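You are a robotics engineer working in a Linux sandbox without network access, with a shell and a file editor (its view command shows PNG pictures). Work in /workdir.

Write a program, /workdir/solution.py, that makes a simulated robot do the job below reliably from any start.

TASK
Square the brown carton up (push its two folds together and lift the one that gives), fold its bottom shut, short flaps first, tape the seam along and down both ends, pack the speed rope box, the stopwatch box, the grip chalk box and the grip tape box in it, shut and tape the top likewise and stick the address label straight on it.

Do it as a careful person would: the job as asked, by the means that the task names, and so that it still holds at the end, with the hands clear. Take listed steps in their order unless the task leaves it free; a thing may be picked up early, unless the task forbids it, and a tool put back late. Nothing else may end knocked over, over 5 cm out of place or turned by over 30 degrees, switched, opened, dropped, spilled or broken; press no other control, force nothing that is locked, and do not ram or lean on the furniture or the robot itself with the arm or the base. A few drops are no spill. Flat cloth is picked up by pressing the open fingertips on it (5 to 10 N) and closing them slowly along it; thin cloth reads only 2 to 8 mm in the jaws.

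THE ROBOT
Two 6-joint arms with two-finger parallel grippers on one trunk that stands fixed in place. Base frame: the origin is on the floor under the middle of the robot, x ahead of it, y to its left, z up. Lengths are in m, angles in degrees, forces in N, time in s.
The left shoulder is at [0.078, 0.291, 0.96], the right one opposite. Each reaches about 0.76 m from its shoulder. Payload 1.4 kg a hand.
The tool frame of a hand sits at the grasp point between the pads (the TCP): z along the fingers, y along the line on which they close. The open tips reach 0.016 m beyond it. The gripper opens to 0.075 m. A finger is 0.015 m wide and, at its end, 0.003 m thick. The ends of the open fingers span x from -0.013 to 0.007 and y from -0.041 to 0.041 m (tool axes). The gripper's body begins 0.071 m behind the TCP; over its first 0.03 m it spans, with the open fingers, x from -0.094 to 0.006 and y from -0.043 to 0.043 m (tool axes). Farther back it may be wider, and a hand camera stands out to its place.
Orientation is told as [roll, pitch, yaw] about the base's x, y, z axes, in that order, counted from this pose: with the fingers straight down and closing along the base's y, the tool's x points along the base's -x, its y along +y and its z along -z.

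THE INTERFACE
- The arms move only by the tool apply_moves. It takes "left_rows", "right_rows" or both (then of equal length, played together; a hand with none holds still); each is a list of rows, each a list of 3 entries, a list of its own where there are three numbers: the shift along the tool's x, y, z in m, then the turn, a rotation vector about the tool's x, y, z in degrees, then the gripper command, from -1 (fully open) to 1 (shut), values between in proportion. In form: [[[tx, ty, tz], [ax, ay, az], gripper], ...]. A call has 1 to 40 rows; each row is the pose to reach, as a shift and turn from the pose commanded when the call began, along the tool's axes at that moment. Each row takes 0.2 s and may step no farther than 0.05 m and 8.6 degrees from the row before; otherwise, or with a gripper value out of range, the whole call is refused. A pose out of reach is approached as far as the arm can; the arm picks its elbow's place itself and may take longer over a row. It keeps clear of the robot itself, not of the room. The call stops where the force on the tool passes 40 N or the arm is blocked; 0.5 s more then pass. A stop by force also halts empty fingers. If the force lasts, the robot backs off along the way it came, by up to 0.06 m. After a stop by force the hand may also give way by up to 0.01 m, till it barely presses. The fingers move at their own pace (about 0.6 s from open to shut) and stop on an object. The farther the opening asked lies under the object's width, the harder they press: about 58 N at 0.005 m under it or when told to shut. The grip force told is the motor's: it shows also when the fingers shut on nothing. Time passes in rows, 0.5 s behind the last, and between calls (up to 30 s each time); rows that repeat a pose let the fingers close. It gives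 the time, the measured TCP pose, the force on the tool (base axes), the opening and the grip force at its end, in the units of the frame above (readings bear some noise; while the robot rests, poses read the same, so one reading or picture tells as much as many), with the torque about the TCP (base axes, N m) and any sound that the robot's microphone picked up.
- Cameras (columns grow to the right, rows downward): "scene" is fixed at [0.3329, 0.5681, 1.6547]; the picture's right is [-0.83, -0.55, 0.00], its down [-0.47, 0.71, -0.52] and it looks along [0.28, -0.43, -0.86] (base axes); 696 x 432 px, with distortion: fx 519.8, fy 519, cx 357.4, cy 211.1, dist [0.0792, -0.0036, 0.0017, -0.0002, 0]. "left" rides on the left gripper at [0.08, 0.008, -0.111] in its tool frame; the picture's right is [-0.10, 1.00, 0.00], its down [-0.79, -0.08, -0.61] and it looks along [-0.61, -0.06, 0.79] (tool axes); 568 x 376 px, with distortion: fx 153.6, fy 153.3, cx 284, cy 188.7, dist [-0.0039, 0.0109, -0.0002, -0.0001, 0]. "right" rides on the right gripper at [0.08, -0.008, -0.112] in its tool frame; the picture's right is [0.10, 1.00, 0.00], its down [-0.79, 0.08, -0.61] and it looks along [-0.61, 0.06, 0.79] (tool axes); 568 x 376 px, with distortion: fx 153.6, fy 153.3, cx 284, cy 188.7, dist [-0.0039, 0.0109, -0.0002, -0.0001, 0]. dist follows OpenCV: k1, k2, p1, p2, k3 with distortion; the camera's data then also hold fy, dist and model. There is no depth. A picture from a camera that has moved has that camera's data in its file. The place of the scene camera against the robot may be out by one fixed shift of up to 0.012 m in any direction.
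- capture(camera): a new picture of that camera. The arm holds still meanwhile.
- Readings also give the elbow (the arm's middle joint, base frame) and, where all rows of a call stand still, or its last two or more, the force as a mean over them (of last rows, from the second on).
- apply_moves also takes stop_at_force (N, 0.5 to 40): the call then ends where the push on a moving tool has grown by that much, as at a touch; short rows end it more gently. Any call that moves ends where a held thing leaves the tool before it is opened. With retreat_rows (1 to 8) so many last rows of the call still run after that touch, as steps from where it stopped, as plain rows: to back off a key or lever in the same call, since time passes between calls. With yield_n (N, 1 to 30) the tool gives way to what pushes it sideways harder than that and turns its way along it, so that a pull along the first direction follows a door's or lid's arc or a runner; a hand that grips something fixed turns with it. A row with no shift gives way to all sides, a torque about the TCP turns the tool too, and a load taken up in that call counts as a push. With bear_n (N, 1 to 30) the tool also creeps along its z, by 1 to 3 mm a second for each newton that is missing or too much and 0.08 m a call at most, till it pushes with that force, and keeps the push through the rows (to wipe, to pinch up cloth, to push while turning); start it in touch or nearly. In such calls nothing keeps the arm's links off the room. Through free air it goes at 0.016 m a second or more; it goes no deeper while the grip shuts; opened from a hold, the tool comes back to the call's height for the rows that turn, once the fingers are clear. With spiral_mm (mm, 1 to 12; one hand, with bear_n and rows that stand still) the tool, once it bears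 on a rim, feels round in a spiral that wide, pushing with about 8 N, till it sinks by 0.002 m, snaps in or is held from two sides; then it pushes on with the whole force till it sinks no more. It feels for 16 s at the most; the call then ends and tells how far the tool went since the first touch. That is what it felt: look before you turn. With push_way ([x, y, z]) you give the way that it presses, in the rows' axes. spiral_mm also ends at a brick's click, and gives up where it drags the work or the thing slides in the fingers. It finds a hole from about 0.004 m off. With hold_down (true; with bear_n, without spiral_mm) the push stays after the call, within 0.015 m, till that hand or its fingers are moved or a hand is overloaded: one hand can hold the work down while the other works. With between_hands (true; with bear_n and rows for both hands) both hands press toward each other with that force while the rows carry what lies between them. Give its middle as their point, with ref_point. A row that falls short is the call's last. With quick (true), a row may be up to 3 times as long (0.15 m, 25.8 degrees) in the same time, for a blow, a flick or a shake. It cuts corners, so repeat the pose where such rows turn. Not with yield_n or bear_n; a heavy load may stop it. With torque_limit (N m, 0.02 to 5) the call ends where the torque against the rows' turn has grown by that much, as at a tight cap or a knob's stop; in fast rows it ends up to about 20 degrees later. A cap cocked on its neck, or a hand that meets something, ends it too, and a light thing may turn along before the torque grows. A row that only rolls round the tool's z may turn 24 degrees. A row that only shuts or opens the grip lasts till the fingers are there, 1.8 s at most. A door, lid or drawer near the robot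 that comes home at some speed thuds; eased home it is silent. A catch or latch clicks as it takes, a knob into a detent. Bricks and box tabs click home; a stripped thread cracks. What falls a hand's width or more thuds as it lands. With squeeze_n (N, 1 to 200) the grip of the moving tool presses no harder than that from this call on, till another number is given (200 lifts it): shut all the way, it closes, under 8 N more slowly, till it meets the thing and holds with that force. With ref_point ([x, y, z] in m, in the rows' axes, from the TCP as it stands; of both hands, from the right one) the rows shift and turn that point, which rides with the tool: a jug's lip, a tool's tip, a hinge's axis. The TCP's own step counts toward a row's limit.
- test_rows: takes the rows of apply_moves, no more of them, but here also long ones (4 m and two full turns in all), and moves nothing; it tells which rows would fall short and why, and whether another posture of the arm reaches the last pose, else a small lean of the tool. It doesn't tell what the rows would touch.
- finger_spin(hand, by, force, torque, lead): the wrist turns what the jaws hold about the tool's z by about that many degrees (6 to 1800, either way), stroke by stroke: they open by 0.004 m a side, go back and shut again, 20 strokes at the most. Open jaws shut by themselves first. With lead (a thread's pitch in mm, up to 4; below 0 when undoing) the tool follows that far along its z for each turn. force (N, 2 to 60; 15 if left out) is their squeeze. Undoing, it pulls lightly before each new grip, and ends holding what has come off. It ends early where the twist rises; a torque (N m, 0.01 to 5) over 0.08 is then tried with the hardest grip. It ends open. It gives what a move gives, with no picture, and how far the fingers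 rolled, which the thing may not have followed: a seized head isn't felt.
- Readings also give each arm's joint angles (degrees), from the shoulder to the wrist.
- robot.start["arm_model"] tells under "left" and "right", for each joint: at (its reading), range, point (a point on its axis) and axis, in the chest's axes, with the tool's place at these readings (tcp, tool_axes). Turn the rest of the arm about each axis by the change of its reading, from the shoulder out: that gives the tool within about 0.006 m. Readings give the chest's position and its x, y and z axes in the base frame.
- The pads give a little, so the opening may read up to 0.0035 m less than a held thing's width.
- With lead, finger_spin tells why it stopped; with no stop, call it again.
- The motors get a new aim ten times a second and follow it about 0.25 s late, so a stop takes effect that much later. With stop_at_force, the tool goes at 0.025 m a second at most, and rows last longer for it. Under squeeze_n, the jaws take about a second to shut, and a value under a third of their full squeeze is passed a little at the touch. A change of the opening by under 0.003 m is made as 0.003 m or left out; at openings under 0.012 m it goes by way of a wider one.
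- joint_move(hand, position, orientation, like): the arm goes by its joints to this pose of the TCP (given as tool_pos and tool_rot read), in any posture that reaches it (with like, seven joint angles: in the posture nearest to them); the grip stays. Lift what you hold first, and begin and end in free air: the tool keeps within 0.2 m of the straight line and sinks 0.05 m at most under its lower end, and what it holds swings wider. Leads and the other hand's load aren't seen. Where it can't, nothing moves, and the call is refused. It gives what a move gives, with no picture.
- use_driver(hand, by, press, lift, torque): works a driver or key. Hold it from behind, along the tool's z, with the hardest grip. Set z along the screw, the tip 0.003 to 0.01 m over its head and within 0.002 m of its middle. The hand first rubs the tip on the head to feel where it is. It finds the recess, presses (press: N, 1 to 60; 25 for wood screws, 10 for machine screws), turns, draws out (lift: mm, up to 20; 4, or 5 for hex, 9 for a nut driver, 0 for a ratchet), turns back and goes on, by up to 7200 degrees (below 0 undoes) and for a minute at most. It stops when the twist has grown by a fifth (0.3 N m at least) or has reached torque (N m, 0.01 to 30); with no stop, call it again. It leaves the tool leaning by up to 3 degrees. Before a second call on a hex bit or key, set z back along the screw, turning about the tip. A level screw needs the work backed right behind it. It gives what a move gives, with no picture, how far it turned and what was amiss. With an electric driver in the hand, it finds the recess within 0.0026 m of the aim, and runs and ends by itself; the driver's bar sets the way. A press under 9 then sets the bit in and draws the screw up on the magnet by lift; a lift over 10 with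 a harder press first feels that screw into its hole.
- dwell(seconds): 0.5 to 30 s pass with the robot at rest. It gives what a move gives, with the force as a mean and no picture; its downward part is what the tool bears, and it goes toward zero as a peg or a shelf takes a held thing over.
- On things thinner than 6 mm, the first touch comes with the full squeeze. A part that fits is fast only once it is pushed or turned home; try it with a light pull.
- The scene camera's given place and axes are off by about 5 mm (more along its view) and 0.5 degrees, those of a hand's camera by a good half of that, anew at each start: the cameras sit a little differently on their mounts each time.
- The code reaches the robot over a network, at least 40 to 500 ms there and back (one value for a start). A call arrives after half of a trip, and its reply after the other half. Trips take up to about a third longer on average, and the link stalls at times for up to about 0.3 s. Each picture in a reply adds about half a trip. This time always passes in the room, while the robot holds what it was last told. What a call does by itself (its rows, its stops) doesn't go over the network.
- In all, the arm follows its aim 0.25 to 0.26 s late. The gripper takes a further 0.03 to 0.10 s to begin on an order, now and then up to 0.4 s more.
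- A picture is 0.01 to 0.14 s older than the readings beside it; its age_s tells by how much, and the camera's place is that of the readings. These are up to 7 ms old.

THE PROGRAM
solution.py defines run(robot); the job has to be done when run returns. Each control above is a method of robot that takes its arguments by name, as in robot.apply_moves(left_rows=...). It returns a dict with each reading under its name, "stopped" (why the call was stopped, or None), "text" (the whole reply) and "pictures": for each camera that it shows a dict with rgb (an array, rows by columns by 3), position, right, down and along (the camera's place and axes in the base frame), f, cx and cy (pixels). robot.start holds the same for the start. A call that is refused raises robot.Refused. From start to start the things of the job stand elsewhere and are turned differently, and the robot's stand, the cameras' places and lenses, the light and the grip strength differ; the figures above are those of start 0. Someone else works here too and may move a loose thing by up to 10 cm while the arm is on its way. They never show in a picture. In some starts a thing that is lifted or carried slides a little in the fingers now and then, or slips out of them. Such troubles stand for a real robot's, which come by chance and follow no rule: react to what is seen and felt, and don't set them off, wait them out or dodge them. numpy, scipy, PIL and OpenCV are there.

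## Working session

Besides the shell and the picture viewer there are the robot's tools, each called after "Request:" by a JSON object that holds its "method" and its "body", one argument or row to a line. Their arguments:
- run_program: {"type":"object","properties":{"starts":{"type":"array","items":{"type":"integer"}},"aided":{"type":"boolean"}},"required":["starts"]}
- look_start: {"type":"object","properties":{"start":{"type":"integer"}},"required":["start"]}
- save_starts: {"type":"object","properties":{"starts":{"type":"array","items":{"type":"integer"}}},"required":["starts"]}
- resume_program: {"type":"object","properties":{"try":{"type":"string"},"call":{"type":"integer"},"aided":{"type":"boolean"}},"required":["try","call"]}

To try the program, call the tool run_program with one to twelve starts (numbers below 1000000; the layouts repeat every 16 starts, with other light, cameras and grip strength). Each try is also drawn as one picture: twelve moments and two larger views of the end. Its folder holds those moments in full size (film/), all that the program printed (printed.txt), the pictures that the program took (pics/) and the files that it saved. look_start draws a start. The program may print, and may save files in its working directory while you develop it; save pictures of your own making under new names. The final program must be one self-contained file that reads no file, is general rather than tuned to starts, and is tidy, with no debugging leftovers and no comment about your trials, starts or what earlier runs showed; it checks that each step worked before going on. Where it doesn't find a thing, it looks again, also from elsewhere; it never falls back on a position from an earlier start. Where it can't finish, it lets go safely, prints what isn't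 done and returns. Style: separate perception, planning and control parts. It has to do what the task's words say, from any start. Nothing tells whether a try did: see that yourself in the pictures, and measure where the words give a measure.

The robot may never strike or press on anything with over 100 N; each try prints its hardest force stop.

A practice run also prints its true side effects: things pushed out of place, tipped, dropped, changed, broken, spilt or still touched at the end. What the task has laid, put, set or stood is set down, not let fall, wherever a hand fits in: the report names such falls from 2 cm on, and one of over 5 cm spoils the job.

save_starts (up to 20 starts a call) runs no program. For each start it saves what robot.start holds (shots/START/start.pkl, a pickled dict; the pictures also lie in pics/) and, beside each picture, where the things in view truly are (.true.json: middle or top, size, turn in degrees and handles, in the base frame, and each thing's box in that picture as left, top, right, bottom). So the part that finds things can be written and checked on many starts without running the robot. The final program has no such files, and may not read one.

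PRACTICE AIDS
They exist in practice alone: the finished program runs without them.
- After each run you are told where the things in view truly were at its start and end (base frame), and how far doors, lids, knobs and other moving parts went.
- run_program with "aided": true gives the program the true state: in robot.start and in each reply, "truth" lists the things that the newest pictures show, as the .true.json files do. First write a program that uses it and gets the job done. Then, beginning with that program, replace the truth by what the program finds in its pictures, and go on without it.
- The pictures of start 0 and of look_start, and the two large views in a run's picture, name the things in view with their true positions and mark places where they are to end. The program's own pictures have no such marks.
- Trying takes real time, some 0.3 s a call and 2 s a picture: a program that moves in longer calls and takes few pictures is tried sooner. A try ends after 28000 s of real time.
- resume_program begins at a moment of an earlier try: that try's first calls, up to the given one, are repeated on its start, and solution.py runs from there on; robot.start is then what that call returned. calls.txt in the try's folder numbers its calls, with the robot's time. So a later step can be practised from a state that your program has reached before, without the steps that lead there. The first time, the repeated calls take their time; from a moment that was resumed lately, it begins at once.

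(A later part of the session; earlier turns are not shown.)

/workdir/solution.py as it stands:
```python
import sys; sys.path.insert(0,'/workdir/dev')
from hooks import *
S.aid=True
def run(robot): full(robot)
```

```bash
cd /workdir; cat dev/src/05_models.py; cat dev/hooks.py
```

```text
# =====================================================================================
# Models: the shapes of the things, and of the robot among them
# =====================================================================================

TABLE, MAT = 0.72, 0.722
MAT_SIZE = vec(0.30, 0.42, 0.002)
CORNERS = np.array([(x, y, z) for x in (-1, 1) for y in (-1, 1) for z in (-1, 1)], float)
EDGES = np.array([(a, b) for b in range(8) for a in range(b) if abs(CORNERS[a] - CORNERS[b]).sum() == 2])


class Block:
    """A cuboid of one material."""

    def __init__(self, pose, size, material=None):
        self.pose, self.half, self.material = pose, np.asarray(size, float) / 2, material

    def corners(self):
        return self.pose.at(CORNERS * self.half)

    def lines(self):
        return self.corners()[EDGES]

    def inner_points(self, step):
        counts = np.maximum(1, np.round(2 * self.half / step)).astype(int)
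        grid = np.meshgrid(*[(2 * np.arange(n) + 1) / n - 1 for n in counts])
        return self.pose.at(np.stack(grid, -1).reshape(-1, 3) * self.half)


class Disc(Block):
    """A cylinder about its z axis."""

    RIM = np.array([(cosd(a), sind(a), 1) for a in range(0, 361, 20)])

    def lines(self):
        rim = self.pose.at(self.RIM * self.half)
        return np.stack([rim[:-1], rim[1:]], 1)

    def inner_points(self, step):
        points = super().inner_points(step)
        return points[np.linalg.norm(self.pose.local(points)[:, :2], axis=1) < self.half[0]]


class Blocks:
    """Many blocks, arranged for measuring distances and casting rays."""

    def __init__(self, blocks):
        self.R = np.array([b.pose.R for b in blocks]).reshape(-1, 3, 3)
        self.p = np.array([b.pose.p for b in blocks]).reshape(-1, 1, 3)
        self.half = np.array([b.half for b in blocks]).reshape(-1, 1, 3)
        self.round = np.array([isinstance(b, Disc) for b in blocks], bool)

    def distances(self, points):
        """From each block (rows) to each point (columns); negative inside."""
        local = (points - self.p) @ self.R
        local[self.round, :, 0] = np.linalg.norm(local[self.round, :, :2], axis=-1)
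        local[self.round, :, 1] = 0
        beyond = abs(local) - self.half
        return np.linalg.norm(np.maximum(beyond, 0), axis=-1) + np.minimum(beyond.max(-1), 0)

    def hits(self, origin, rays):
        """How far along each unit ray (columns) each block (rows) begins."""
        o, d = (origin - self.p) @ self.R, rays @ self.R + 1e-12
        near, far = (-np.sign(d) * self.half - o) / d, (np.sign(d) * self.half - o) / d
        for k in np.flatnonzero(self.round):
            a, b = (d[k, :, :2] ** 2).sum(1), d[k, :, :2] @ o[k, 0, :2]
            square = b * b - a * ((o[k, 0, :2] ** 2).sum() - self.half[k, 0, 0] ** 2)
            root = np.sign(square) * np.sqrt(abs(square))
            near[k, :, :2], far[k, :, :2] = ((-b - root) / a)[:, None], ((-b + root) / a)[:, None]
        near, far = near.max(-1), far.min(-1)
        return np.where((near < far) & (near > 0), near, np.inf)


class Thing:
    """Something with a pose; its blocks follow from that."""

    SUPPORT = 0.3  # the share of its edges that pictures must show for it to count as found

    def __init__(self, pose):
        self.pose = pose

    def but(self, **changes):
        other = copy.copy(self)
        other.__dict__.update(changes)
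        return other

    def varied(self, x, y, yaw):
        return self.but(pose=Pose(self.pose.p + (x, y, 0), rz(yaw) @ self.pose.R))

    def put(self, x, y, yaw):
        return self.varied(x - self.pose.p[0], y - self.pose.p[1], yaw - self.pose.yaw)

    def other_forms(self):
        """How else it may be found lying."""
        return []

    def hull(self):
        """Blocks that cover all of it."""
        return self.blocks()

    def marks(self):
        """Blocks whose colours it shows from every side."""
        return self.blocks()

    def corners(self):
        return np.vstack([block.corners() for block in self.blocks()])

    def footing(self):
        """The points that have to stand over the table."""
        return self.pose.p[None]


class Mat(Thing):
    SUPPORT = 0.2

    def blocks(self):
        return [Block(self.pose, MAT_SIZE, "mat")]


class Box(Thing):
    """One of the goods. Its size is given as it lies: length, width, height."""

    KINDS = {"speed rope box": ("orange", vec(0.15, 0.048, 0.036)), "grip chalk box": ("green", vec(0.07, 0.052, 0.036)),
             "grip tape box": ("purple", vec(0.09, 0.046, 0.034)), "stopwatch box": ("blue", vec(0.085, 0.056, 0.028))}
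    CENTRE_OF_MASS, WEIGHT = FREE, 1.1

    def __init__(self, name, pose):
        super().__init__(pose)
        self.name = name
        self.colour, self.size = self.KINDS[name]

    def other_forms(self):
        return [self.but(size=self.size[[0, 2, 1]], pose=self.pose + (self.size[1] - self.size[2]) / 2 * Z)]

    def on_the_mat(self):
        return self.pose.p[2] - self.size[2] / 2 > MAT - 0.001

    def blocks(self):
        return [Block(self.pose, self.size, self.colour)]


class Gun(Thing):
    """The tape gun: x from the handle toward the roller, z along the axis of its roll."""

    HEIGHT = TABLE + 0.029
    ROLLER, CENTRE_OF_MASS, WEIGHT = vec(0.141, -0.05, 0), vec(0.02, 0, -0.005), 4.5
    PARTS = [(Block, (-0.087, -0.0177, -0.001), (0.127, 0.02, 0.028), "red"),
             (Disc, (0.0365, 0.01, -0.001), (0.108, 0.108, 0.048), "tape"),
             (Disc, (0.0365, 0.01, 0.0), (0.07, 0.07, 0.048), "red"),
             (Disc, (0.141, -0.05, -0.003), (0.024, 0.024, 0.05), "dark")]

    def blocks(self):
        return [kind(self.pose @ Pose(place), size, material) for kind, place, size, material in self.PARTS]

    def hull(self):
        return self.blocks() + [Block(self.pose @ Pose((0.1, -0.02, -0.003), rz(-35)), (0.09, 0.05, 0.052))]


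class Label(Thing):
    """The address label: x along its long side."""

    SIZE = vec(0.085, 0.06, 0.0004)

    def blocks(self):
        return [Block(self.pose, self.SIZE, "white")]


class Feeder(Thing):
    """The label feeder with its label: x points away from the side on which the label stands out."""

    SIZE, SUPPORT = vec(0.107, 0.117, 0.073), 0.18

    def label(self):
        return Label(self.pose @ Pose((-0.045, 0, self.SIZE[2] / 2 + 0.001)))

    def blocks(self):
        return [Block(self.pose, self.SIZE, "dark")] + self.label().blocks()

    def marks(self):
        return [Block(self.pose @ Pose((-0.05, 0, -0.012)), (0.004, 0.115, 0.048), "dark")] + self.label().blocks()


class Placard(Thing):
    """The leaning sheet with the instructions, seen from the middle of its foot. It is known by its brown drawings."""

    DRAWINGS = [(0.153, 0.22), (0.05, 0.228), (-0.052, 0.23), (-0.152, 0.23), (0.153, 0.138), (0.053, 0.14), (-0.05, 0.13),
                (0.11, 0.052), (-0.1, 0.046)]

    def blocks(self):
        return [Block(self.pose @ Pose(FREE, ry(30)) @ Pose((0, y, z)), (0.002, 0.05, 0.05), "drawing") for y, z in self.DRAWINGS]

    def hull(self):
        return [Block(self.pose @ Pose(FREE, ry(30)) @ Pose((0.01, 0, 0.152)), (0.03, 0.43, 0.31))]


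class Carton(Thing):
    """The carton, seen from the middle of its walls: x along the long walls, z toward the end that is worked on.

    Walls and flaps count 0 (+x, short), 1 (+y, long), 2 (-x, short), 3 (-y, long). `shear` is the angle between the
    walls (90: square); a flap's angle is 0 in line with its wall and 90 when shut."""

    LENGTH, WIDTH, FLAP, BOARD = 0.202, 0.152, 0.075, 0.0037
    HINGE = (0.044, 0.048, 0.044, 0.048)
    WEIGHT = 0.9

    def __init__(self, pose, shear=90.0, upper=(0, 0, 0, 0), lower=(0, 0, 0, 0)):
        super().__init__(pose)
        self.shear, self.upper, self.lower = shear, tuple(upper), tuple(lower)

    @classmethod
    def lying(cls, x, y, yaw, shear):
        """The carton on its long wall, with the flaps of the bottom toward its frame's -y."""
        return cls(Pose((x, y, MAT + 0.002 + cls.WIDTH / 2 * sind(shear)), rz(yaw) @ rx(90)), shear)

    def hinge(self, wall):
        """The frame of an upper flap's hinge: x along it, y inward, z up the wall."""
        across = vec(cosd(self.shear), sind(self.shear), 0)
        middle = [X * self.LENGTH, across * self.WIDTH, -X * self.LENGTH, -across * self.WIDTH][wall] / 2
        return self.pose @ Pose(middle + Z * self.HINGE[wall], rz([self.shear, 180, 180 + self.shear, 0][wall]))

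    def sheared(self, shear, wall):
        """With another shear, and this wall where it is."""
        other = self.but(shear=shear)
        return other.but(pose=self.pose + (self.hinge(wall).p - other.hinge(wall).p))

    def folded(self, angles):
        """With the upper flaps that are named by their walls at these angles."""
        return self.but(upper=tuple(angles.get(wall, angle) for wall, angle in enumerate(self.upper)))

    @property
    def heading(self):
        """The yaw of its long walls, unless it lies on one of them."""
        return atand(-self.pose.R[0, 1], self.pose.R[1, 1])

    def stands(self):
        return self.pose.R[2, 2] > 0.9

    def loose_flaps(self):
        """The ranges in which the upper flaps may be found."""
        return dict.fromkeys(range(4), (-70, 90)) if self.stands() else {}

    def likely_upsets(self):
        """Itself, and how it may lie after a mishap."""
        if abs(self.pose.R[2, 1]) > 0.9:
            return [self] + [self.sheared(shear, 3) for shear in (3.4, 25, 40, 55, 70, 82)]
        return [self]

    def footing(self):
        return np.vstack([wall.corners() for wall in self.blocks()[:4]])

    def surrounds(self, point):
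        return (abs(self.pose.local(point)[:2]) < (self.LENGTH / 2, self.WIDTH / 2)).all()

    def span(self, wall):
        return self.LENGTH if wall % 2 else self.WIDTH

    def flap(self, wall, angle, end=1):
        turned = Pose(Z * self.HINGE[wall] * (end - 1), ry(90 - 90 * end) @ rx(-angle))
        return Block(self.hinge(wall) @ turned @ Pose(Z * self.FLAP / 2), (self.span(wall) - 0.008, self.BOARD, self.FLAP), "card")

    def blocks(self):
        walls = [Block(self.hinge(k) @ Pose(-Z * self.HINGE[k]), (self.span(k), self.BOARD, 2 * self.HINGE[k]), "card")
                 for k in range(4)]
        return (walls + [self.flap(k, angle) for k, angle in enumerate(self.upper)]
                + [self.flap(k, angle, -1) for k, angle in enumerate(self.lower)])


TRUNK = Block(Pose((0, 0, 0.75)), (0.2, 0.53, 0.16))
FINGER_BALLS = np.array([(0, 0.001, 0.012, 0.005), (-0.004, 0.003, 0.0, 0.009), (-0.01, 0.005, -0.018, 0.013),
                         (-0.008, 0.009, -0.04, 0.014), (-0.03, 0.009, -0.04, 0.014), (-0.01, 0.013, -0.062, 0.015),
                         (-0.052, 0.013, -0.062, 0.015)])
BODY_BALLS = np.array([(x, y, -0.087, 0.018) for x in (-0.08, -0.044, -0.01) for y in (-0.043, -0.014, 0.014, 0.043)]
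                      + [(0.085, y, -0.122, 0.026) for y in (-0.008, 0.008)]
                      + [(-0.044, 0, -0.125, 0.034), (-0.08, 0, -0.165, 0.032), (0.035, 0, -0.125, 0.015)])


def placed(balls, pose):
    """Balls are rows of x, y, z and radius."""
    return np.column_stack([pose.at(balls[:, :3]), balls[:, 3]])


def arm_balls(arm, angles, opening):
    """Balls that cover the fingers, the hand, the forearm and (the last five) the upper arm."""
    (shoulder, elbow, wrist, cuff), tool = arm.chain(angles)
    finger, steps = FINGER_BALLS + (0, opening / 2, 0, 0), np.linspace(0, 1, 6)[:, None]
    links = np.vstack([cuff, (cuff + wrist) / 2, wrist + steps * (elbow - wrist), elbow + steps[1:] * (shoulder - elbow)])
    return np.vstack([placed(np.vstack([finger, finger * (1, -1, 1, 1), BODY_BALLS]), tool),
                      np.column_stack([links, [0.042] * 8 + [0.05] * 5])])


def thing_balls(thing):
    """Balls that about cover a thing."""
    rows = []
    for block in thing.hull():
        radius = max(block.half.min(), 0.012)
        points = block.inner_points(1.5 * radius)
        rows.append(np.column_stack([points, np.full(len(points), radius if block.half.min() > 0.005 else 0.005)]))
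        if not isinstance(block, Disc):
            rows.append(np.column_stack([block.corners(), np.zeros(8)]))
    return np.vstack(rows)
"""tracing, checkpoints and truth for real runs. solution.py: from hooks import *; def run(robot): full(robot)"""
import sys,zlib,inspect,traceback; sys.path.insert(0,'/workdir/dev')
from dk import *
from sv import gauge
from scipy.optimize import least_squares
class S: n=0; TR={}; G=Pose(FREE); top=False; depth=0; w=None; aid=False; log=None; looks=0; verbose=False
def say(*a):
    if S.log is None: S.log=open('trace.txt','a')
    print(*a,file=S.log,flush=True)
def note(o):
    for t in o.get('truth',[]): S.TR[t['name'].replace('brown carton','C')]=dict(t,n=S.n)
_call=Hands.call
def call(s,control,**k):
    try: o=_call(s,control,**k)
    except s.robot.Refused as e: S.n+=1; say('   !! REFUSED',S.n,control,e); raise
    S.n+=1; note(o)
    extra=[l for l in o["text"].split("\n") if l and not l.startswith(('left_','right_','chest','clock','taken','stops so far')) and 'joints allow' not in l]
    if extra or o.get('stopped'): say('   !!',S.n,control,o.get('stopped'),str(extra)[:300])
    if control=='apply_moves':
        f=sys._getframe(1)
        while f and not f.f_code.co_filename.endswith('40_skills.py'): f=f.f_back
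        who=f'{f.f_code.co_name}:{f.f_lineno}' if f else '?'
        with open('moves.txt','a') as g:
            print(S.n,f"{s.reading['clock']:.0f}s",who,*[f"{h[0]} lag{np.round(s.lag(h)*1e3).astype(int)} F{np.round(s.exerted(h)).astype(int)} w{s.opening(h)*1e3:.1f}" for h in HANDS if h+'_rows' in k],brief(),file=g)
    return o
Hands.call=call
def fresh(): return {k:t for k,t in S.TR.items() if t['n']==S.n}
def true_gun_in_hand(w):
    t=fresh().get('red tape gun'); c=w and w.cargo.get('right')
    if not t or not c or c.name!='tape gun': return None
    tool=w.hands.pose('right'); P=tool@c.thing.pose; a,b=P.local(S.G.at(t['centre'])),P.local(S.G.at(t['handles'][0])); d=a-b
    return c.thing.but(pose=c.thing.pose@Pose((a[0]+0.002,0,a[2]-0.002),ry(-atand(d[2],d[0]))))
def gun_text():
    g=true_gun_in_hand(S.w)
    if not g: return ''
    d=GUN_TAPING_GRASP@g.pose if abs(g.pose.R[1,1]-GUN_TAPING_GRASP.R[1,1])<1 else GUN_CARRYING_GRASP@g.pose
    return f" gun{np.round((d.at(GUN_TAPING_GRASP.p)-GUN_TAPING_GRASP.p)*1e3).astype(int)} r{rotvec(d.R)[1]:.0f} t{fresh()['red tape gun']['tilt']} "
def brief():
    T=fresh(); c=T.get('C')
    l=T.get('address label'); l=f"label{l['centre']} y{l['yaw']} t{l['tilt']} " if l and S.top and S.w and ('address label' in S.w.things or 'label' in str(inspect.stack(0)[4:9])) else ''
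    return '| '+l+gun_text()+(f"{c['centre']} y{c['yaw']:.0f} t{c['tilt']} " if c else '')+' '.join(f"{''.join(w[0] for w in k.split()[1:])}={t['now']:.0f}" for k,t in sorted(T.items()) if 'now' in t and (('top' in k)==S.top or k=='C left wall'))
WALL={'right':0,'back':1,'left':2,'front':3}
def true_carton(est,T,G,top):
    if top: est=Carton(est.pose@Pose(FREE,ry(180)),180-est.shear)
    fl=[(WALL[k.split()[1]],1 if 'bottom' in k else -1,t) for k,t in T.items() if k.startswith('C ') and k.endswith('flap')]
    if len(fl)<2: return None
    sh=[t['now'] if 'back' not in k else 180-t['now'] for k,t in T.items() if k.startswith('C ') and k.endswith('wall')]
    shear=max(3.4,np.mean(sh)) if sh else est.shear
    def res(x,R0):
        c=Carton(Pose(est.pose.p+x[:3],rotation(x[3:]*500)@R0),shear); r=[]
        for w,e,t in fl:
            h=c.hinge(w); r+=[*(h.at(Z*c.HINGE[w]*(e-1))-G.at(t['pivot'])),*(0.05*(-e*h.R[:,0]-G.R@t['axis']))]
        return r
    best=min(((least_squares(res,np.zeros(6),args=(R0,)),R0) for R0 in (est.pose.R,rx(90)@est.pose.R,ry(90)@est.pose.R)),key=lambda a:a[0].cost); x,R0=best[0].x,best[1]
    up=[np.nan]*4; lo=[np.nan]*4
    for w,e,t in fl: (up if e>0 else lo)[w]=t['now']
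    c=Carton(Pose(est.pose.p+x[:3],rotation(x[3:]*500)@R0),shear,up,lo)
    if top: m=lambda a:[a[2],a[1],a[0],a[3]]; c=Carton(c.pose@Pose(FREE,ry(180)),180-shear,m(lo),m(up))
    return c.but(res=np.sqrt(2*best[0].cost/len(fl)))
def true_thing(name,est,T,G,top):
    if name=='carton': return true_carton(est,T,G,top)
    t=T.get({'tape gun':'red tape gun','label feeder':'address label'}.get(name,name))
    if t is None: return None
    P=G@Pose(t['centre'],rz(t['yaw']))
    if name=='label feeder': P=P@Pose(FREE,rz(90))@Pose((0.044,0,-0.0385))
    if name=='address label': P=P@Pose(FREE,rz(90))
    if name in Box.KINDS or name=='address label':
        if abs(wrap(P.yaw-est.pose.yaw))>90: P=P@Pose(FREE,rz(180))
    if name in Box.KINDS:
        size=Box.KINDS[name][1]; est=est.but(size=size[[0,2,1]] if 60<t['tilt']<120 else size)
    return est.but(pose=P,tilt=t['tilt'])
def tell(t):
    s=f"({t.pose.p[0]:.3f},{t.pose.p[1]:.3f},{t.pose.p[2]:.3f}) y{t.pose.yaw:.0f}"
    if isinstance(t,Carton): s+=f" zz{t.pose.R[2,2]:.1f} sh{t.shear:.0f} up["+' '.join(f'{a:.0f}' for a in t.upper)+']'
    return s
def compare(f,t):
    if t is None: return 'no truth'
    d=(f.pose.p-t.pose.p)*1e3; r=rotvec(f.pose.R@t.pose.R.T); s=f"ERR {d[0]:.0f},{d[1]:.0f},{d[2]:.0f} y{r[2]:.1f} t{np.hypot(*r[:2]):.0f}"
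    if isinstance(f,Carton): s+=f" sh{f.shear-t.shear:.0f} up["+' '.join(f'{a-b:.0f}' for a,b in zip(f.upper,t.upper))+']'
    elif t.tilt: s+=f' TILT {t.tilt}'
    if isinstance(f,Box) and f.size[1]!=t.size[1]: s+=' WRONGFORM'
    return s
def dump(kind,*a):
    os.makedirs('looks',exist_ok=True)
    def strip(o):
        if isinstance(o,View): o=copy.copy(o); o.cache={}
        return [strip(x) for x in o] if type(o) is list else o
    open(f'looks/{S.n:04}_{kind}.pkl','wb').write(zlib.compress(pickle.dumps(([strip(x) for x in a],fresh_all(),S.G,S.top)),1))
def fresh_all(): return {k:t for k,t in S.TR.items() if t['n']>=S.moved}
S.moved=0
_send=Hands.send
def send(s,*a):
    try: return _send(s,*a)
    finally:
        if any(s.push[h].any() for h in HANDS) or S.w and (S.w.cargo or S.w.pinching): S.moved=S.n
Hands.send=send
def load(f): return pickle.loads(zlib.decompress(open(f,'rb').read()))
_identify=Worker.identify
def identify(w,name,guesses,views,*a):
    t0=time.process_time(); f=_identify(w,name,guesses,views,*a); dump('id',name,list(guesses),views,*a)
    T=fresh_all(); t=true_thing(name,f or guesses[0],T,S.G,S.top)
    say(' '*S.depth+f"  ~{S.n} {name} {len(views)}v",'NOT FOUND' if f is None else f"{tell(f)} sup{f.support:.2f} {compare(f,t)}",f'{time.process_time()-t0:.1f}s','' if f or not t else 'true '+tell(t))
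    if S.aid and t is not None:
        g=f or guesses[0]
        if name=='carton': t=t.but(upper=tuple(b if np.isnan(a) else min(a,90) for a,b in zip(t.upper,g.upper)),lower=g.lower,pose=g.put(*t.pose.p[:2],g.pose.yaw-rotvec(g.pose.R@t.pose.R.T)[2]).pose)
        return t
    return f
Worker.identify=identify
_cargo=Worker.check_cargo
def check_cargo(w,hand,views):
    c=w.cargo[hand]; tool=w.hands.pose(hand); before=c.thing; dump('cargo',c.name,c.thing,tool,views,w.in_sight(c.name))
    try:
        g=_cargo(w,hand,views); t=S.aid and true_gun_in_hand(w)
        if t: say('      true gun vs fit',np.round(c.thing.pose.local(t.pose.p)*1e3),np.round(rotvec(c.thing.pose.R.T@t.pose.R))); c.thing=t; g=c.grasp
        return g
    finally:
        t=fresh_all().get({'tape gun':'red tape gun'}.get(c.name,c.name)); d=c.thing.pose.p-before.pose.p
        say(' '*S.depth+f"  ~{S.n} cargo {c.name} moved {np.round(d*1e3)} {np.round(rotvec(c.thing.pose.R@before.pose.R.T))} sup{getattr(c.thing,'support',0):.2f}",
            '' if not t else f"ERR(tool) {np.round((c.thing.pose.p-tool.local(S.G.at(t['centre'])))*1e3)} tilt {t['tilt']} mine {math.degrees(math.acos(np.clip((tool@c.thing.pose).R[2,2],-1,1))):.0f}")
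Worker.check_cargo=check_cargo
for _n in ('judge_tape','judge_inside'):
    def _w(f,n):
        def g(w,*a):
            dump(n,*a); r=f(w,*a); say(' '*S.depth+f'  ~{S.n} {n}','' if type(r) is dict else r); return r
        return g
    if hasattr(Worker,_n): setattr(Worker,_n,_w(getattr(Worker,_n),_n))
_inside=Worker.judge_inside
def true_contents(carton,packed,T,G,top):
    c=true_carton(carton,T,G,top); c=carton if c is None else c; out={}
    for n,b in packed.items():
        t=true_thing(n,b.but(pose=c.pose@b.pose),T,G,top); out[n]=t and t.but(pose=c.pose.inverse()@t.pose)
    return out
def judge_inside(w,carton,views,packed):
    r=_inside(w,carton,views,packed); t=true_contents(carton,packed,fresh_all(),S.G,S.top)
    for n in r: say(' '*S.depth+'     ',n,tell(r[n]),t[n] and compare(r[n],t[n]),t[n] and tell(t[n]))
    return {n:t[n] or r[n] for n in r} if S.aid else r
Worker.judge_inside=judge_inside
_stock=Worker.stock
def stock(w,views):
    dump('stock',views,w.hands.arms); _stock(w,views)
    pickle.dump(w.lens,open('lens.pkl','wb')); W=w.things
    if 'C' in S.TR:
        o=things(S.TR); o['tape gun']=o.get('gun'); o['label feeder']=o.get('feeder'); N_=[n for n in ['carton','tape gun',*Box.KINDS] if W.get(n) and o.get(n)]
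        S.G=gauge([W[n] for n in N_],[o[n] for n in N_])
        for n,f in W.items(): say('   ',n,f and tell(f),compare(f,true_thing(n,f,S.TR,S.G,False)) if f and o.get(n) else '')
Worker.stock=stock
def checkpoint(w,name):
    H=w.hands; keep=H.robot,H.reading,w.lens; H.robot=None; H.reading={k:v for k,v in H.reading.items() if k not in('pictures','truth')}; w.lens=None
    with open('states.pkl','ab') as f: pickle.dump((S.n,name,pickle.dumps((w,S.TR,S.G,S.top,S.moved))),f)
    H.robot,H.reading,w.lens=keep
def traced(f,name):
    @functools.wraps(f)
    def g(w,*a,**k):
        checkpoint(w,name); say(' '*S.depth+f"{S.n} {w.hands.reading['clock']:.0f}s {name}",*[x if isinstance(x,(str,int)) else tell(x) for x in a if isinstance(x,(str,int,Thing))]); S.depth+=1
        try: return f(w,*a,**k)
        except Failed as e: say(' '*S.depth+f'{S.n} FAILED in {name}: {e}'); raise
        finally: S.depth-=1
    return g
QUIET={'spring_back','holding_force','mat_front','mat_right','glide_poses','box_at','look_at_flaps','sealing_place','tumbling_place','take_by_the_sides','leave_the_sides','bring'}
for n,f in list(sol.__dict__.items()):
    if inspect.isfunction(f) and f.__code__.co_filename.endswith('40_skills.py') and f.__code__.co_varnames[:1]==('worker',) and n not in QUIET and not n.endswith('_needs'):
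        sol.__dict__[n]=globals()[n]=traced(f,n)
for n in ('recover','finish','survey'): setattr(Worker,n,traced(getattr(Worker,n),n))
sol.STEPS=tuple((a,getattr(sol,f.__name__,None) or getattr(Worker,f.__name__)) for a,f in sol.STEPS)
_turned=sol.turn_over
def _print(*a): say('   PRINT',*a)
sol.print=lambda *a:(print(*a),_print(*a))
_to=sol.turned_over
def _turned_over(c):
    if sys._getframe(1).f_code.co_name=='turn_over': S.top=True
    return _to(c)
sol.turned_over=_turned_over
def restore(run,n,name=None):
    d=sorted(glob.glob(f'/workdir/runs/{run}*'))[-1]; f=open(d+'/states.pkl','rb')
    while True:
        k,nm,b=pickle.load(f)
        if k==n and name in(None,nm): break
    w,S.TR,S.G,S.top,S.moved=pickle.loads(b); S.n=n; S.w=w; w.lens=pickle.load(open(d+'/lens.pkl','rb'))
    return w
def resume(robot,run,n,name=None):
    w=restore(run,n,name); H=w.hands; H.robot=robot; pickle.dump(w.lens,open('lens.pkl','wb'))
    if 'left_tool_pos' in robot.start:
        gap=max(H.read_pose(h).gap(Pose(robot.start[h+'_tool_pos'],from_rpy(*robot.start[h+'_tool_rot'])))[0] for h in HANDS)
        assert gap<0.004,f'wrong call {gap}'
    return w
def steps(w,first=0,last=99,before=None):
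    try:
        if before: before()
        for what,step in sol.STEPS[first:last]: step(w)
        print('DONE')
    except (Failed,w.hands.robot.Refused) as e: sol.print('STOPPED',e); return
    except Exception: say(traceback.format_exc()); raise
    if last>=len(sol.STEPS): w.finish()
    else: checkpoint(w,'end'); say(S.n,'end')
def begin(robot):
    note(robot.start); S.w=Worker(robot); return S.w
def full(robot,last=99): steps(begin(robot),0,last)
```

```bash
cd /workdir; cat dev/src/25_planning.py; cat dev/tr.sh dev/m.sh dev/r.sh
```

```text
# =====================================================================================
# Planning: places, grasps, viewpoints and routes
# =====================================================================================

HOME, PARK, HIGH = vec(5, 10, 85, 65, 90, 0), vec(-15, 10, 85, 65, 90, 0), vec(0, 5, 70, 60, 90, 0)
LOOKOUTS = [vec(*posture) for posture in itertools.product((-15, 0, 15, 30), (-10, 12, 35), (65, 85, 105), (25, 55, 80), (60, 90, 120), (0,))]
LOOKOUTS += [vec(*posture) for posture in itertools.product((-5, 5, 15), (45,), (55,), (30, 55), (60, 90), (-80,))]
SIDE_ZONE = Block(Pose((0.5, -0.855, TABLE)), (1.0, 0.4, 0.15))
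NOTHING = np.zeros((0, 4))


def clearance(balls, obstacles):
    return (obstacles.distances(balls[:, :3]) - balls[:, 3]).min(initial=1.0)


def apart(first, second):
    """The gap between two arms' balls. The robot keeps a wide berth about its upper arms."""
    radii = [balls[:, 3] + 0.04 * (np.arange(len(balls)) >= len(balls) - 5) for balls in (first, second)]
    return (np.linalg.norm(first[:, None, :3] - second[:, :3], axis=-1) - radii[0][:, None] - radii[1]).min()


class Limb:
    """An arm as it stands, with its jaws' opening and the balls, in the tool's frame, of what it carries."""

    def __init__(self, arm, angles, jaws, cargo=NOTHING):
        self.arm, self.angles, self.jaws, self.cargo = arm, angles, jaws, cargo

    def at(self, angles):
        return Limb(self.arm, angles, self.jaws, self.cargo)

    def balls(self):
        return np.vstack([placed(self.cargo, self.arm.tool(self.angles)), arm_balls(self.arm, self.angles, self.jaws)])

    def ways_off(self):
        """Postures above this one."""
        tool = self.arm.tool(self.angles)
        shifts = (0.05 * Z, 0.12 * Z, 0.04 * Z - 0.06 * tool.R[:, 2])
        postures = [self.arm.solve(self.arm.eased(tool + shift)) for shift in shifts]
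        return [posture for posture in postures if self.arm.margin(posture) > 0]


class Planner:
    """Plans among the things as they were last seen. An ease of 1 is comfortable, one of 0 only just possible."""

    def __init__(self, arms, things):
        self.arms, self.things = arms, things

    def others(self, *names):
        return [thing for name, thing in self.things.items() if thing and name not in names + ("mat",)]

    def without(self, *names):
        return Planner(self.arms, {name: thing for name, thing in self.things.items() if name not in names})

    def obstacles(self, *without):
        return Blocks([SIDE_ZONE] + hulls(self.others(*without)))

    def table(self):
        mat = self.things.get("mat") or Mat(Pose((0.35, 0, MAT)))
        return Blocks([Block(mat.pose @ Pose((0.5 - MAT_SIZE[0] / 2, 0, -0.1)), (1, 2, 0.2))])

    def overhang(self, thing):
        """What it counts against a place that the thing stands out over the table's front or left edge, or the carton over the mat."""
        local = self.things["mat"].pose.local(thing.footing())[:, :2]
        off_table = max(-local[:, 0].min() - MAT_SIZE[0] / 2, local[:, 1].max() - 0.43)
        off_mat = (abs(local) - MAT_SIZE[:2] / 2).max()
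        return max(0, off_table - 0.03) / 0.03 + np.clip(off_mat - 0.03, 0, 0.05) / 0.25 * isinstance(thing, Carton)

    def room_for(self, shapes, moments):
        """Balls that cover these shapes, and the arms at these moments."""
        limbs = [Limb(self.arms[hand], self.arms[hand].solve(way.pose_for(self.arms[hand])), WIDE if way.jaws is None else way.jaws)
                 for moment in moments for hand, way in moment.items()]
        return np.vstack([NOTHING] + [thing_balls(shape) for shape in shapes] + [limb.balls() for limb in limbs if limb.angles is not None])

    def ease(self, name, shapes, moments, room=NOTHING, enough=-9.0):
        """The ease with which these shapes of a thing, and the hands at these moments, fit in; gives up under `enough`.

        The shapes also have to leave some room free, which is given by balls."""
        obstacles, table, fingers = self.obstacles(name), self.table(), 2 * len(FINGER_BALLS)
        worst = min([1.0, clearance(room, Blocks(hulls(shapes))) / 0.02] + [clearance(thing_balls(shape), obstacles) / 0.012 for shape in shapes])
        for moment in moments:
            bodies = []
            for hand, way in moment.items():
                arm = self.arms[hand]
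                pose = arm.eased(way.pose, 8) if way.loose else way.pose
                angles = arm.solve(pose)
                worst = min(worst, (arm.margin(angles) + 1) / 8, 1 - pose.gap(way.pose)[1] / 40)
                if worst < enough or angles is None:
                    return worst
                bodies.append(arm_balls(arm, angles, WIDE if way.jaws is None else way.jaws))
                tips, rest = bodies[-1][:fingers], bodies[-1][fingers:]
                worst = min(worst, min(clearance(tips, obstacles), clearance(rest, obstacles) - 0.005, clearance(rest, table)) / 0.012)
            if len(bodies) == 2:
                worst = min(worst, apart(*bodies) / 0.012)
        return worst

    def merit(self, name, thing, needs, enough=-9.0):
        """How good the thing's place is for needs(thing), which gives what ease() asks for."""
        overhang = self.overhang(thing)
        return -9.0 if 1 - overhang < enough else self.ease(name, *needs(thing), enough=enough + overhang) - overhang

    def station(self, name, wish, needs, turns=(0,), reach=0.12):
        """The thing at the best place near the wished one."""
        steps = np.arange(-reach, reach + 1e-6, 0.015)
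        best, best_score = wish, -9.0
        for cost, *change in sorted((math.hypot(x, y) / 0.3 + abs(turn) / 70, x, y, turn) for x in steps for y in steps for turn in turns):
            if 1 - cost < best_score:
                break
            score = self.merit(name, wish.varied(*change), needs, best_score + cost) - cost
            if score > best_score:
                best, best_score = wish.varied(*change), score
        return best

    def glide(self, name, thing, goal):
        """Poses by which a thing slides to its goal, clear of the others."""
        obstacles, balls = self.obstacles(name), placed(thing_balls(thing), thing.pose.inverse())
        first, last = [clearance(placed(balls, pose), obstacles) for pose in (thing.pose, goal.pose)]

        def slack(path):
            poses = [a.blend(b, t) for a, b in zip([thing.pose] + path, path) for t in np.linspace(0.1, 1, 10)]
            wanted = np.interp(np.linspace(0, 1, len(poses) + 1)[1:], (0, 0.4, 0.6, 1), np.minimum(0.012, (first, 1, 1, last)) - 0.002)
            return min(0, *(clearance(placed(balls, pose), obstacles) - least for pose, least in zip(poses, wanted)))

        path, halfway, steps = [goal.pose], (thing.pose.p + goal.pose.p) / 2, (-0.1, -0.05, -0.02, 0, 0.02, 0.05, 0.1)
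        if slack(path) < 0:
            bends = sorted(itertools.product(steps[:-1], steps, (0.5, 0.1, 0.9)), key=lambda bend: math.hypot(*bend[:2]))
            path = max([path] + [[Pose(halfway + (x, y, 0), thing.pose.blend(goal.pose, t).R), goal.pose] for x, y, t in bends], key=slack)
        return path

    def box_holds(self, name):
        """The ways to take hold of a box where it lies, best first: score, hand and grasp."""
        box, holds = self.things[name], []
        for cost, grasp, opening in box_holds(box):
            if holds and 1 - cost < holds[0][0] - 0.4:
                break
            for hand in HANDS:
                way = Way(box.pose @ grasp, opening)
                score = self.ease(name, [], [{hand: way}], enough=0.2)
                if score > 0.2:
                    holds = sorted(holds + [(score - cost, hand, Way(grasp, opening))], key=lambda hold: -hold[0])
        return holds

    def drag(self, name, spot):
        """The hand, its touch and the goal for drawing a box toward a spot; None if there is no way."""
        box, mat = self.things[name], self.things["mat"]
        step = [] if box.on_the_mat() else [mat.but(pose=mat.pose + 0.015 * Z)]
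        obstacles, balls = Blocks([SIDE_ZONE] + hulls(self.others(name) + step)), thing_balls(box)

        def room(there):
            shift = np.r_[there.pose.p - box.pose.p, 0]
            return min(clearance(balls + t * shift, obstacles) for t in np.linspace(0.1, 1, 10))

        def worth(there, cost, hand, touch):
            return self.ease(name, [], [{hand: Way(there.pose @ touch, SHUT)}], enough=-1) - cost

        def far(there):
            outreach = min(np.linalg.norm((there.pose.p - arm.base.p)[:2]) for arm in self.arms.values())
            return np.linalg.norm(there.pose.p - spot.pose.p) + 4 * max(0, outreach - 0.58)

        touches = [(cost, hand, touch) for hand, arm in self.arms.items() for cost, touch in box_drags(arm, box)
                   if arm.reaches(box.pose @ touch) > 1]
        touches = sorted(touches, key=lambda touch: -worth(box, *touch))[:12]
        goals = [box.varied(length * cosd(way), length * sind(way), 0) for way in range(0, 360, 15) for length in (0.02, 0.04, 0.07, 0.1)]
        for goal in sorted(goals, key=far):
            if not touches or far(goal) > far(box) - 0.008:
                return None
            if room(goal) > min(0.002, room(box) - 0.001):
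                best = max(touches, key=lambda touch: min(worth(box, *touch), worth(goal, *touch)))
                if worth(goal, *best) > min(worth(box, *touches[0]), -0.6) - 0.3 > -2.2:
                    return *best[1:], goal

    def route(self, limb, goal, other):
        """The postures by which an arm gets to its goal, and by how much it keeps more than the wanted clearance."""
        obstacles, table, beside, arm = self.obstacles(), self.table(), other.balls(), limb.arm

        def room(angles):
            balls = limb.at(angles).balls()
            return min(clearance(balls, obstacles), clearance(balls, table), apart(balls, beside) + 0.005, (arm.margin(angles) + 3) / 100)

        ends = [(arm.tool(angles).p, room(angles) - 0.004) for angles in (limb.angles, goal)]

        @functools.cache
        def slack(a, b):
            postures = np.linspace(nodes[a], nodes[b], 2 + int(abs(nodes[a] - nodes[b]).max() / 3))[1:]
            return min(room(q) - min(0.025, *(least + 0.1 * np.linalg.norm(arm.tool(q).p - p) for p, least in ends)) for q in postures)

        nodes, stages = [limb.angles, goal], []
        for postures in (limb.ways_off(), [HOME, PARK, HIGH], limb.at(goal).ways_off()):
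            stages.append([()] + [(len(nodes) + k,) for k in range(len(postures))])
            nodes += postures
        paths = sorted(((0, *sum(vias, ()), 1) for vias in itertools.product(*stages)),
                       key=lambda path: sum(abs(nodes[a] - nodes[b]) @ (2, 2, 1.5, 1, 1, 0.5) + 5 for a, b in zip(path, path[1:])))
        best = None
        for path in paths:
            least = min(slack(a, b) for a, b in zip(path, path[1:]))
            if best is None or least > best[1]:
                best = [nodes[k] for k in path[1:]], least
            if least >= 0:
                break
        return best

    def routes(self, limbs, goals):
        """The hands' routes in the order in which they are best taken, and their least slack."""
        best = None
        for order in itertools.permutations(goals):
            now, plan, least = dict(limbs), [], 1.0
            for hand in order:
                postures, slack = self.route(now[hand], goals[hand], now[OTHER[hand]])
                now[hand], least = now[hand].at(goals[hand]), min(least, slack)
                plan.append((hand, postures))
            if best is None or least > best[1]:
                best = plan, least
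            if least >= 0:
                break
        return best

    def lookout(self, limb, other, lens, points, hiding, seen_from, facing=None):
        """The posture that shows these points best, past the hiding blocks and from elsewhere than the places seen from.

        They may be of a surface that is facing some way."""
        arm, lens, beside, hiding = limb.arm, copy.copy(lens), other.balls(), Blocks(hiding)

        def worth(angles):
            lens.pose = arm.tool(angles) @ arm.mount
            rays = points - lens.pose.p
            distances = np.linalg.norm(rays, axis=1)
            rays, centres = rays / distances[:, None], beside[:, :3] - lens.pose.p
            along = rays @ centres.T
            behind_arm = ((centres ** 2).sum(1) - along ** 2 < beside[:, 3] ** 2) & (along > 0) & (along < distances[:, None])
            seen = lens.shows(points) & ~behind_arm.any(1) & (hiding.hits(lens.pose.p, rays).min(0, initial=9) > distances)
            novelty = min([1.0] + [np.linalg.norm(lens.pose.p - place) / 0.2 for place in seen_from])
            fullness = np.minimum(1, 0.25 / distances) * (1 if facing is None else np.maximum(0, -rays @ facing))
            return (seen * fullness).mean() * (0.2 + 0.8 * novelty) - abs(angles - limb.angles).max() / 600

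        obstacles, table = self.obstacles(), self.table()
        for angles in sorted(LOOKOUTS + [limb.angles], key=worth, reverse=True):
            balls = limb.at(angles).balls()
            if angles is limb.angles or min(clearance(balls, obstacles), clearance(balls, table) - 0.03, apart(balls, beside),
                                            arm.margin(angles) / 200) > 0.04:
                return angles
#!/bin/bash
# tr.sh run [first last]: compact trace
d=$(ls -d /workdir/runs/${1}*/ | tail -1)
grep -v "PRINT While" $d/trace.txt | sed -E 's/ zz1.0//g; s/([^0-9])0\.([0-9]{3})/\1.\2/g; s/-0\b/0/g; s/ [0-9.]+s *$//; s/ t0//; s/(grip |speed | box)//g; s/\[.stopped.*//; s/; the commanded.*//; s/ +/ /g; s/apply_moves None //' | awk -v a=${2:-0} -v b=${3:-99999} '{s=$0; sub(/^[ ~!]*/,"",s); n=s+0; if(n>0)m=n} m>=a && m<=b' | cut -c1-150
#!/bin/bash
# m.sh first last [run]: moves between these calls
d=$(ls -d /workdir/runs/${3:-}*/ | tail -1)
awk -v a=$1 -v b=$2 '$1>=a && $1<=b' $d/moves.txt | sed -E 's/ [0-9]+s ([a-z_]{1,7})[a-z_]*:/ \1:/; s/\[ +/[/g; s/ +/ /g; s/ w0\.0//g; s/ (bw|rw)=[-0-9]+//g; s/ [a-z]{3}=-?[01]\b//g; s/lag//g; s/, /,/g; s/([^0-9])0\.([0-9]{1,3})/\1.\2/g' | cut -c1-170
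#!/bin/bash
# r.sh run call first_step [last_step] [name] [before-code]
cat > /workdir/solution.py <<F
import sys; sys.path.insert(0,'/workdir/dev')
from hooks import *
def run(robot):
    w=resume(robot,'$1',$2,${5:-None}); S.aid=${AID:-False}
    def before():
        ${6:-pass}
    steps(w,$3,${4:-99},before)
F
```

```bash
cd /workdir/dev; for k in 4 11 12 15; do echo "== $k"; grep -n -E "FAILED|PRINT|!!" ../runs/103_start$k/trace.txt | grep -v -E "heard|FAILED" | cut -c1-230; done
```

```text
== 4
29:   !! 90 apply_moves stopped in row 4 (right hand): the force on the tool passed its limit at 40 N (the readings are from after the stop); the commanded pose is now the measured one ['stopped in row 4 (right hand): the force on
31:   PRINT While trying to square the carton up: stopped in row 4 (right hand): the force on the tool passed its limit at 40 N (the readings are from after the stop); the commanded pose is now the measured one
76:   PRINT While trying to tape the seam: the right hand cannot reach [0.623, -0.122, 1.131]
89:   PRINT While trying to tape the seam: the right hand cannot reach [0.633, -0.123, 1.132]
152:   PRINT While trying to move the grip chalk box: the fingers did not get hold of the grip chalk box
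158:   PRINT While trying to move the grip chalk box: the grip chalk box has been moved
224:   !! 712 apply_moves stopped in row 9 (left hand): the held thing left the tool; the commanded pose is now the measured one ['stopped in row 9 (left hand): the held thing left the tool; the commanded pose is now the measured 
227:   PRINT While trying to tape the seam: stopped in row 9 (left hand): the held thing left the tool; the commanded pose is now the measured one
== 11
23:   !! 84 apply_moves stopped in row 20 (right hand): the held thing left the tool; the commanded pose is now the measured one ['stopped in row 20 (right hand): the held thing left the tool; the commanded pose is now the measure
25:   PRINT While trying to square the carton up: stopped in row 20 (right hand): the held thing left the tool; the commanded pose is now the measured one
152:   !! 521 apply_moves stopped in row 6 (left hand): the held thing left the tool; the commanded pose is now the measured one ['stopped in row 6 (left hand): the held thing left the tool; the commanded pose is now the measured 
154:   PRINT While trying to move the grip chalk box: stopped in row 6 (left hand): the held thing left the tool; the commanded pose is now the measured one
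160:   !! 548 apply_moves None ['left hand out of reach, approached as far as the arm can: row 2 (row 2: the arm would meet the other arm; short by 0.006 m and 0.0 degrees)']
162:   PRINT While trying to move the grip chalk box: a pose was out of reach
164:   !! 553 apply_moves None ['left hand out of reach, approached as far as the arm can: row 3 (row 3: the arm would meet the other arm; short by 0.013 m and 0.0 degrees)']
182:   !! 608 apply_moves None ['right hand out of reach, approached as far as the arm can: row 6 (row 6: the arm would meet the other arm; short by 0.017 m and 0.0 degrees)']
184:   PRINT While trying to move the grip tape box: a pose was out of reach
187:   PRINT While trying to move the grip tape box: the right hand cannot reach [0.706, -0.071, 0.775]
217:   PRINT While trying to move the stopwatch box: the stopwatch box has been moved
248:   !! 807 apply_moves stopped in row 9 (left hand): the held thing left the tool; the commanded pose is now the measured one ['stopped in row 9 (left hand): the held thing left the tool; the commanded pose is now the measured 
251:   PRINT While trying to tape the seam: stopped in row 9 (left hand): the held thing left the tool; the commanded pose is now the measured one
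255:   !! 822 apply_moves stopped in row 15 (right hand): the arm was blocked; the commanded pose is now the measured one ['stopped in row 15 (right hand): the arm was blocked; the commanded pose is now the measured one']
257:   PRINT While trying to move the carton: stopped in row 15 (right hand): the arm was blocked; the commanded pose is now the measured one
314:   !! 970 apply_moves None ['right hand out of reach, approached as far as the arm can: row 1 (row 1: the arm would meet the other arm; short by 0.005 m and 0.0 degrees)']
316:   PRINT While trying to lay the label on: a pose was out of reach
322:   !! 988 apply_moves None ['right hand out of reach, approached as far as the arm can: row 1 (row 1: the arm would meet the other arm; short by 0.005 m and 2.0 degrees)']
324:   PRINT While trying to lay the label on: a pose was out of reach
326:   !! 994 apply_moves None ['right hand out of reach, approached as far as the arm can: row 6 (row 6: the arm would meet the other arm; short by 0.006 m and 0.0 degrees)']
327:   !! REFUSED 995 joint_move it found no way there; nothing moved
333:   PRINT While trying to lay the label on: the address label has slipped out of the fingers
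340:   PRINT While trying to lay the label on: the label feeder has been moved
346:   PRINT While trying to lay the label on: the label feeder has been moved
350:   PRINT STOPPED could not lay the label on
== 12
23:   !! 83 apply_moves stopped in row 12 (left hand): the arm was blocked; the commanded pose is now the measured one ['stopped in row 12 (left hand): the arm was blocked; the commanded pose is now the measured one']
25:   PRINT While trying to square the carton up: stopped in row 12 (left hand): the arm was blocked; the commanded pose is now the measured one
142:   PRINT While trying to pack the grip tape box: the fingers met something
153:   PRINT While trying to move the grip tape box: the grip tape box has been moved
197:   PRINT While trying to move the carton: the right hand cannot reach [0.389, -0.205, 0.931]
202:   PRINT While trying to move the carton: the right hand cannot reach [0.39, -0.205, 0.931]
207:   PRINT While trying to move the carton: the right hand cannot reach [0.39, -0.205, 0.931]
212:   PRINT While trying to move the carton: the right hand cannot reach [0.39, -0.205, 0.931]
217:   PRINT While trying to move the carton: the right hand cannot reach [0.39, -0.205, 0.931]
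221:   PRINT STOPPED could not move the carton
== 15
187:   !! 623 apply_moves stopped in row 9 (left hand): the held thing left the tool; the commanded pose is now the measured one ['stopped in row 9 (left hand): the held thing left the tool; the commanded pose is now the measured 
190:   PRINT While trying to tape the seam: stopped in row 9 (left hand): the held thing left the tool; the commanded pose is now the measured one
248:   PRINT While trying to lay the label on: the address label has slipped out of the fingers
255:   PRINT STOPPED the label is not straight
```

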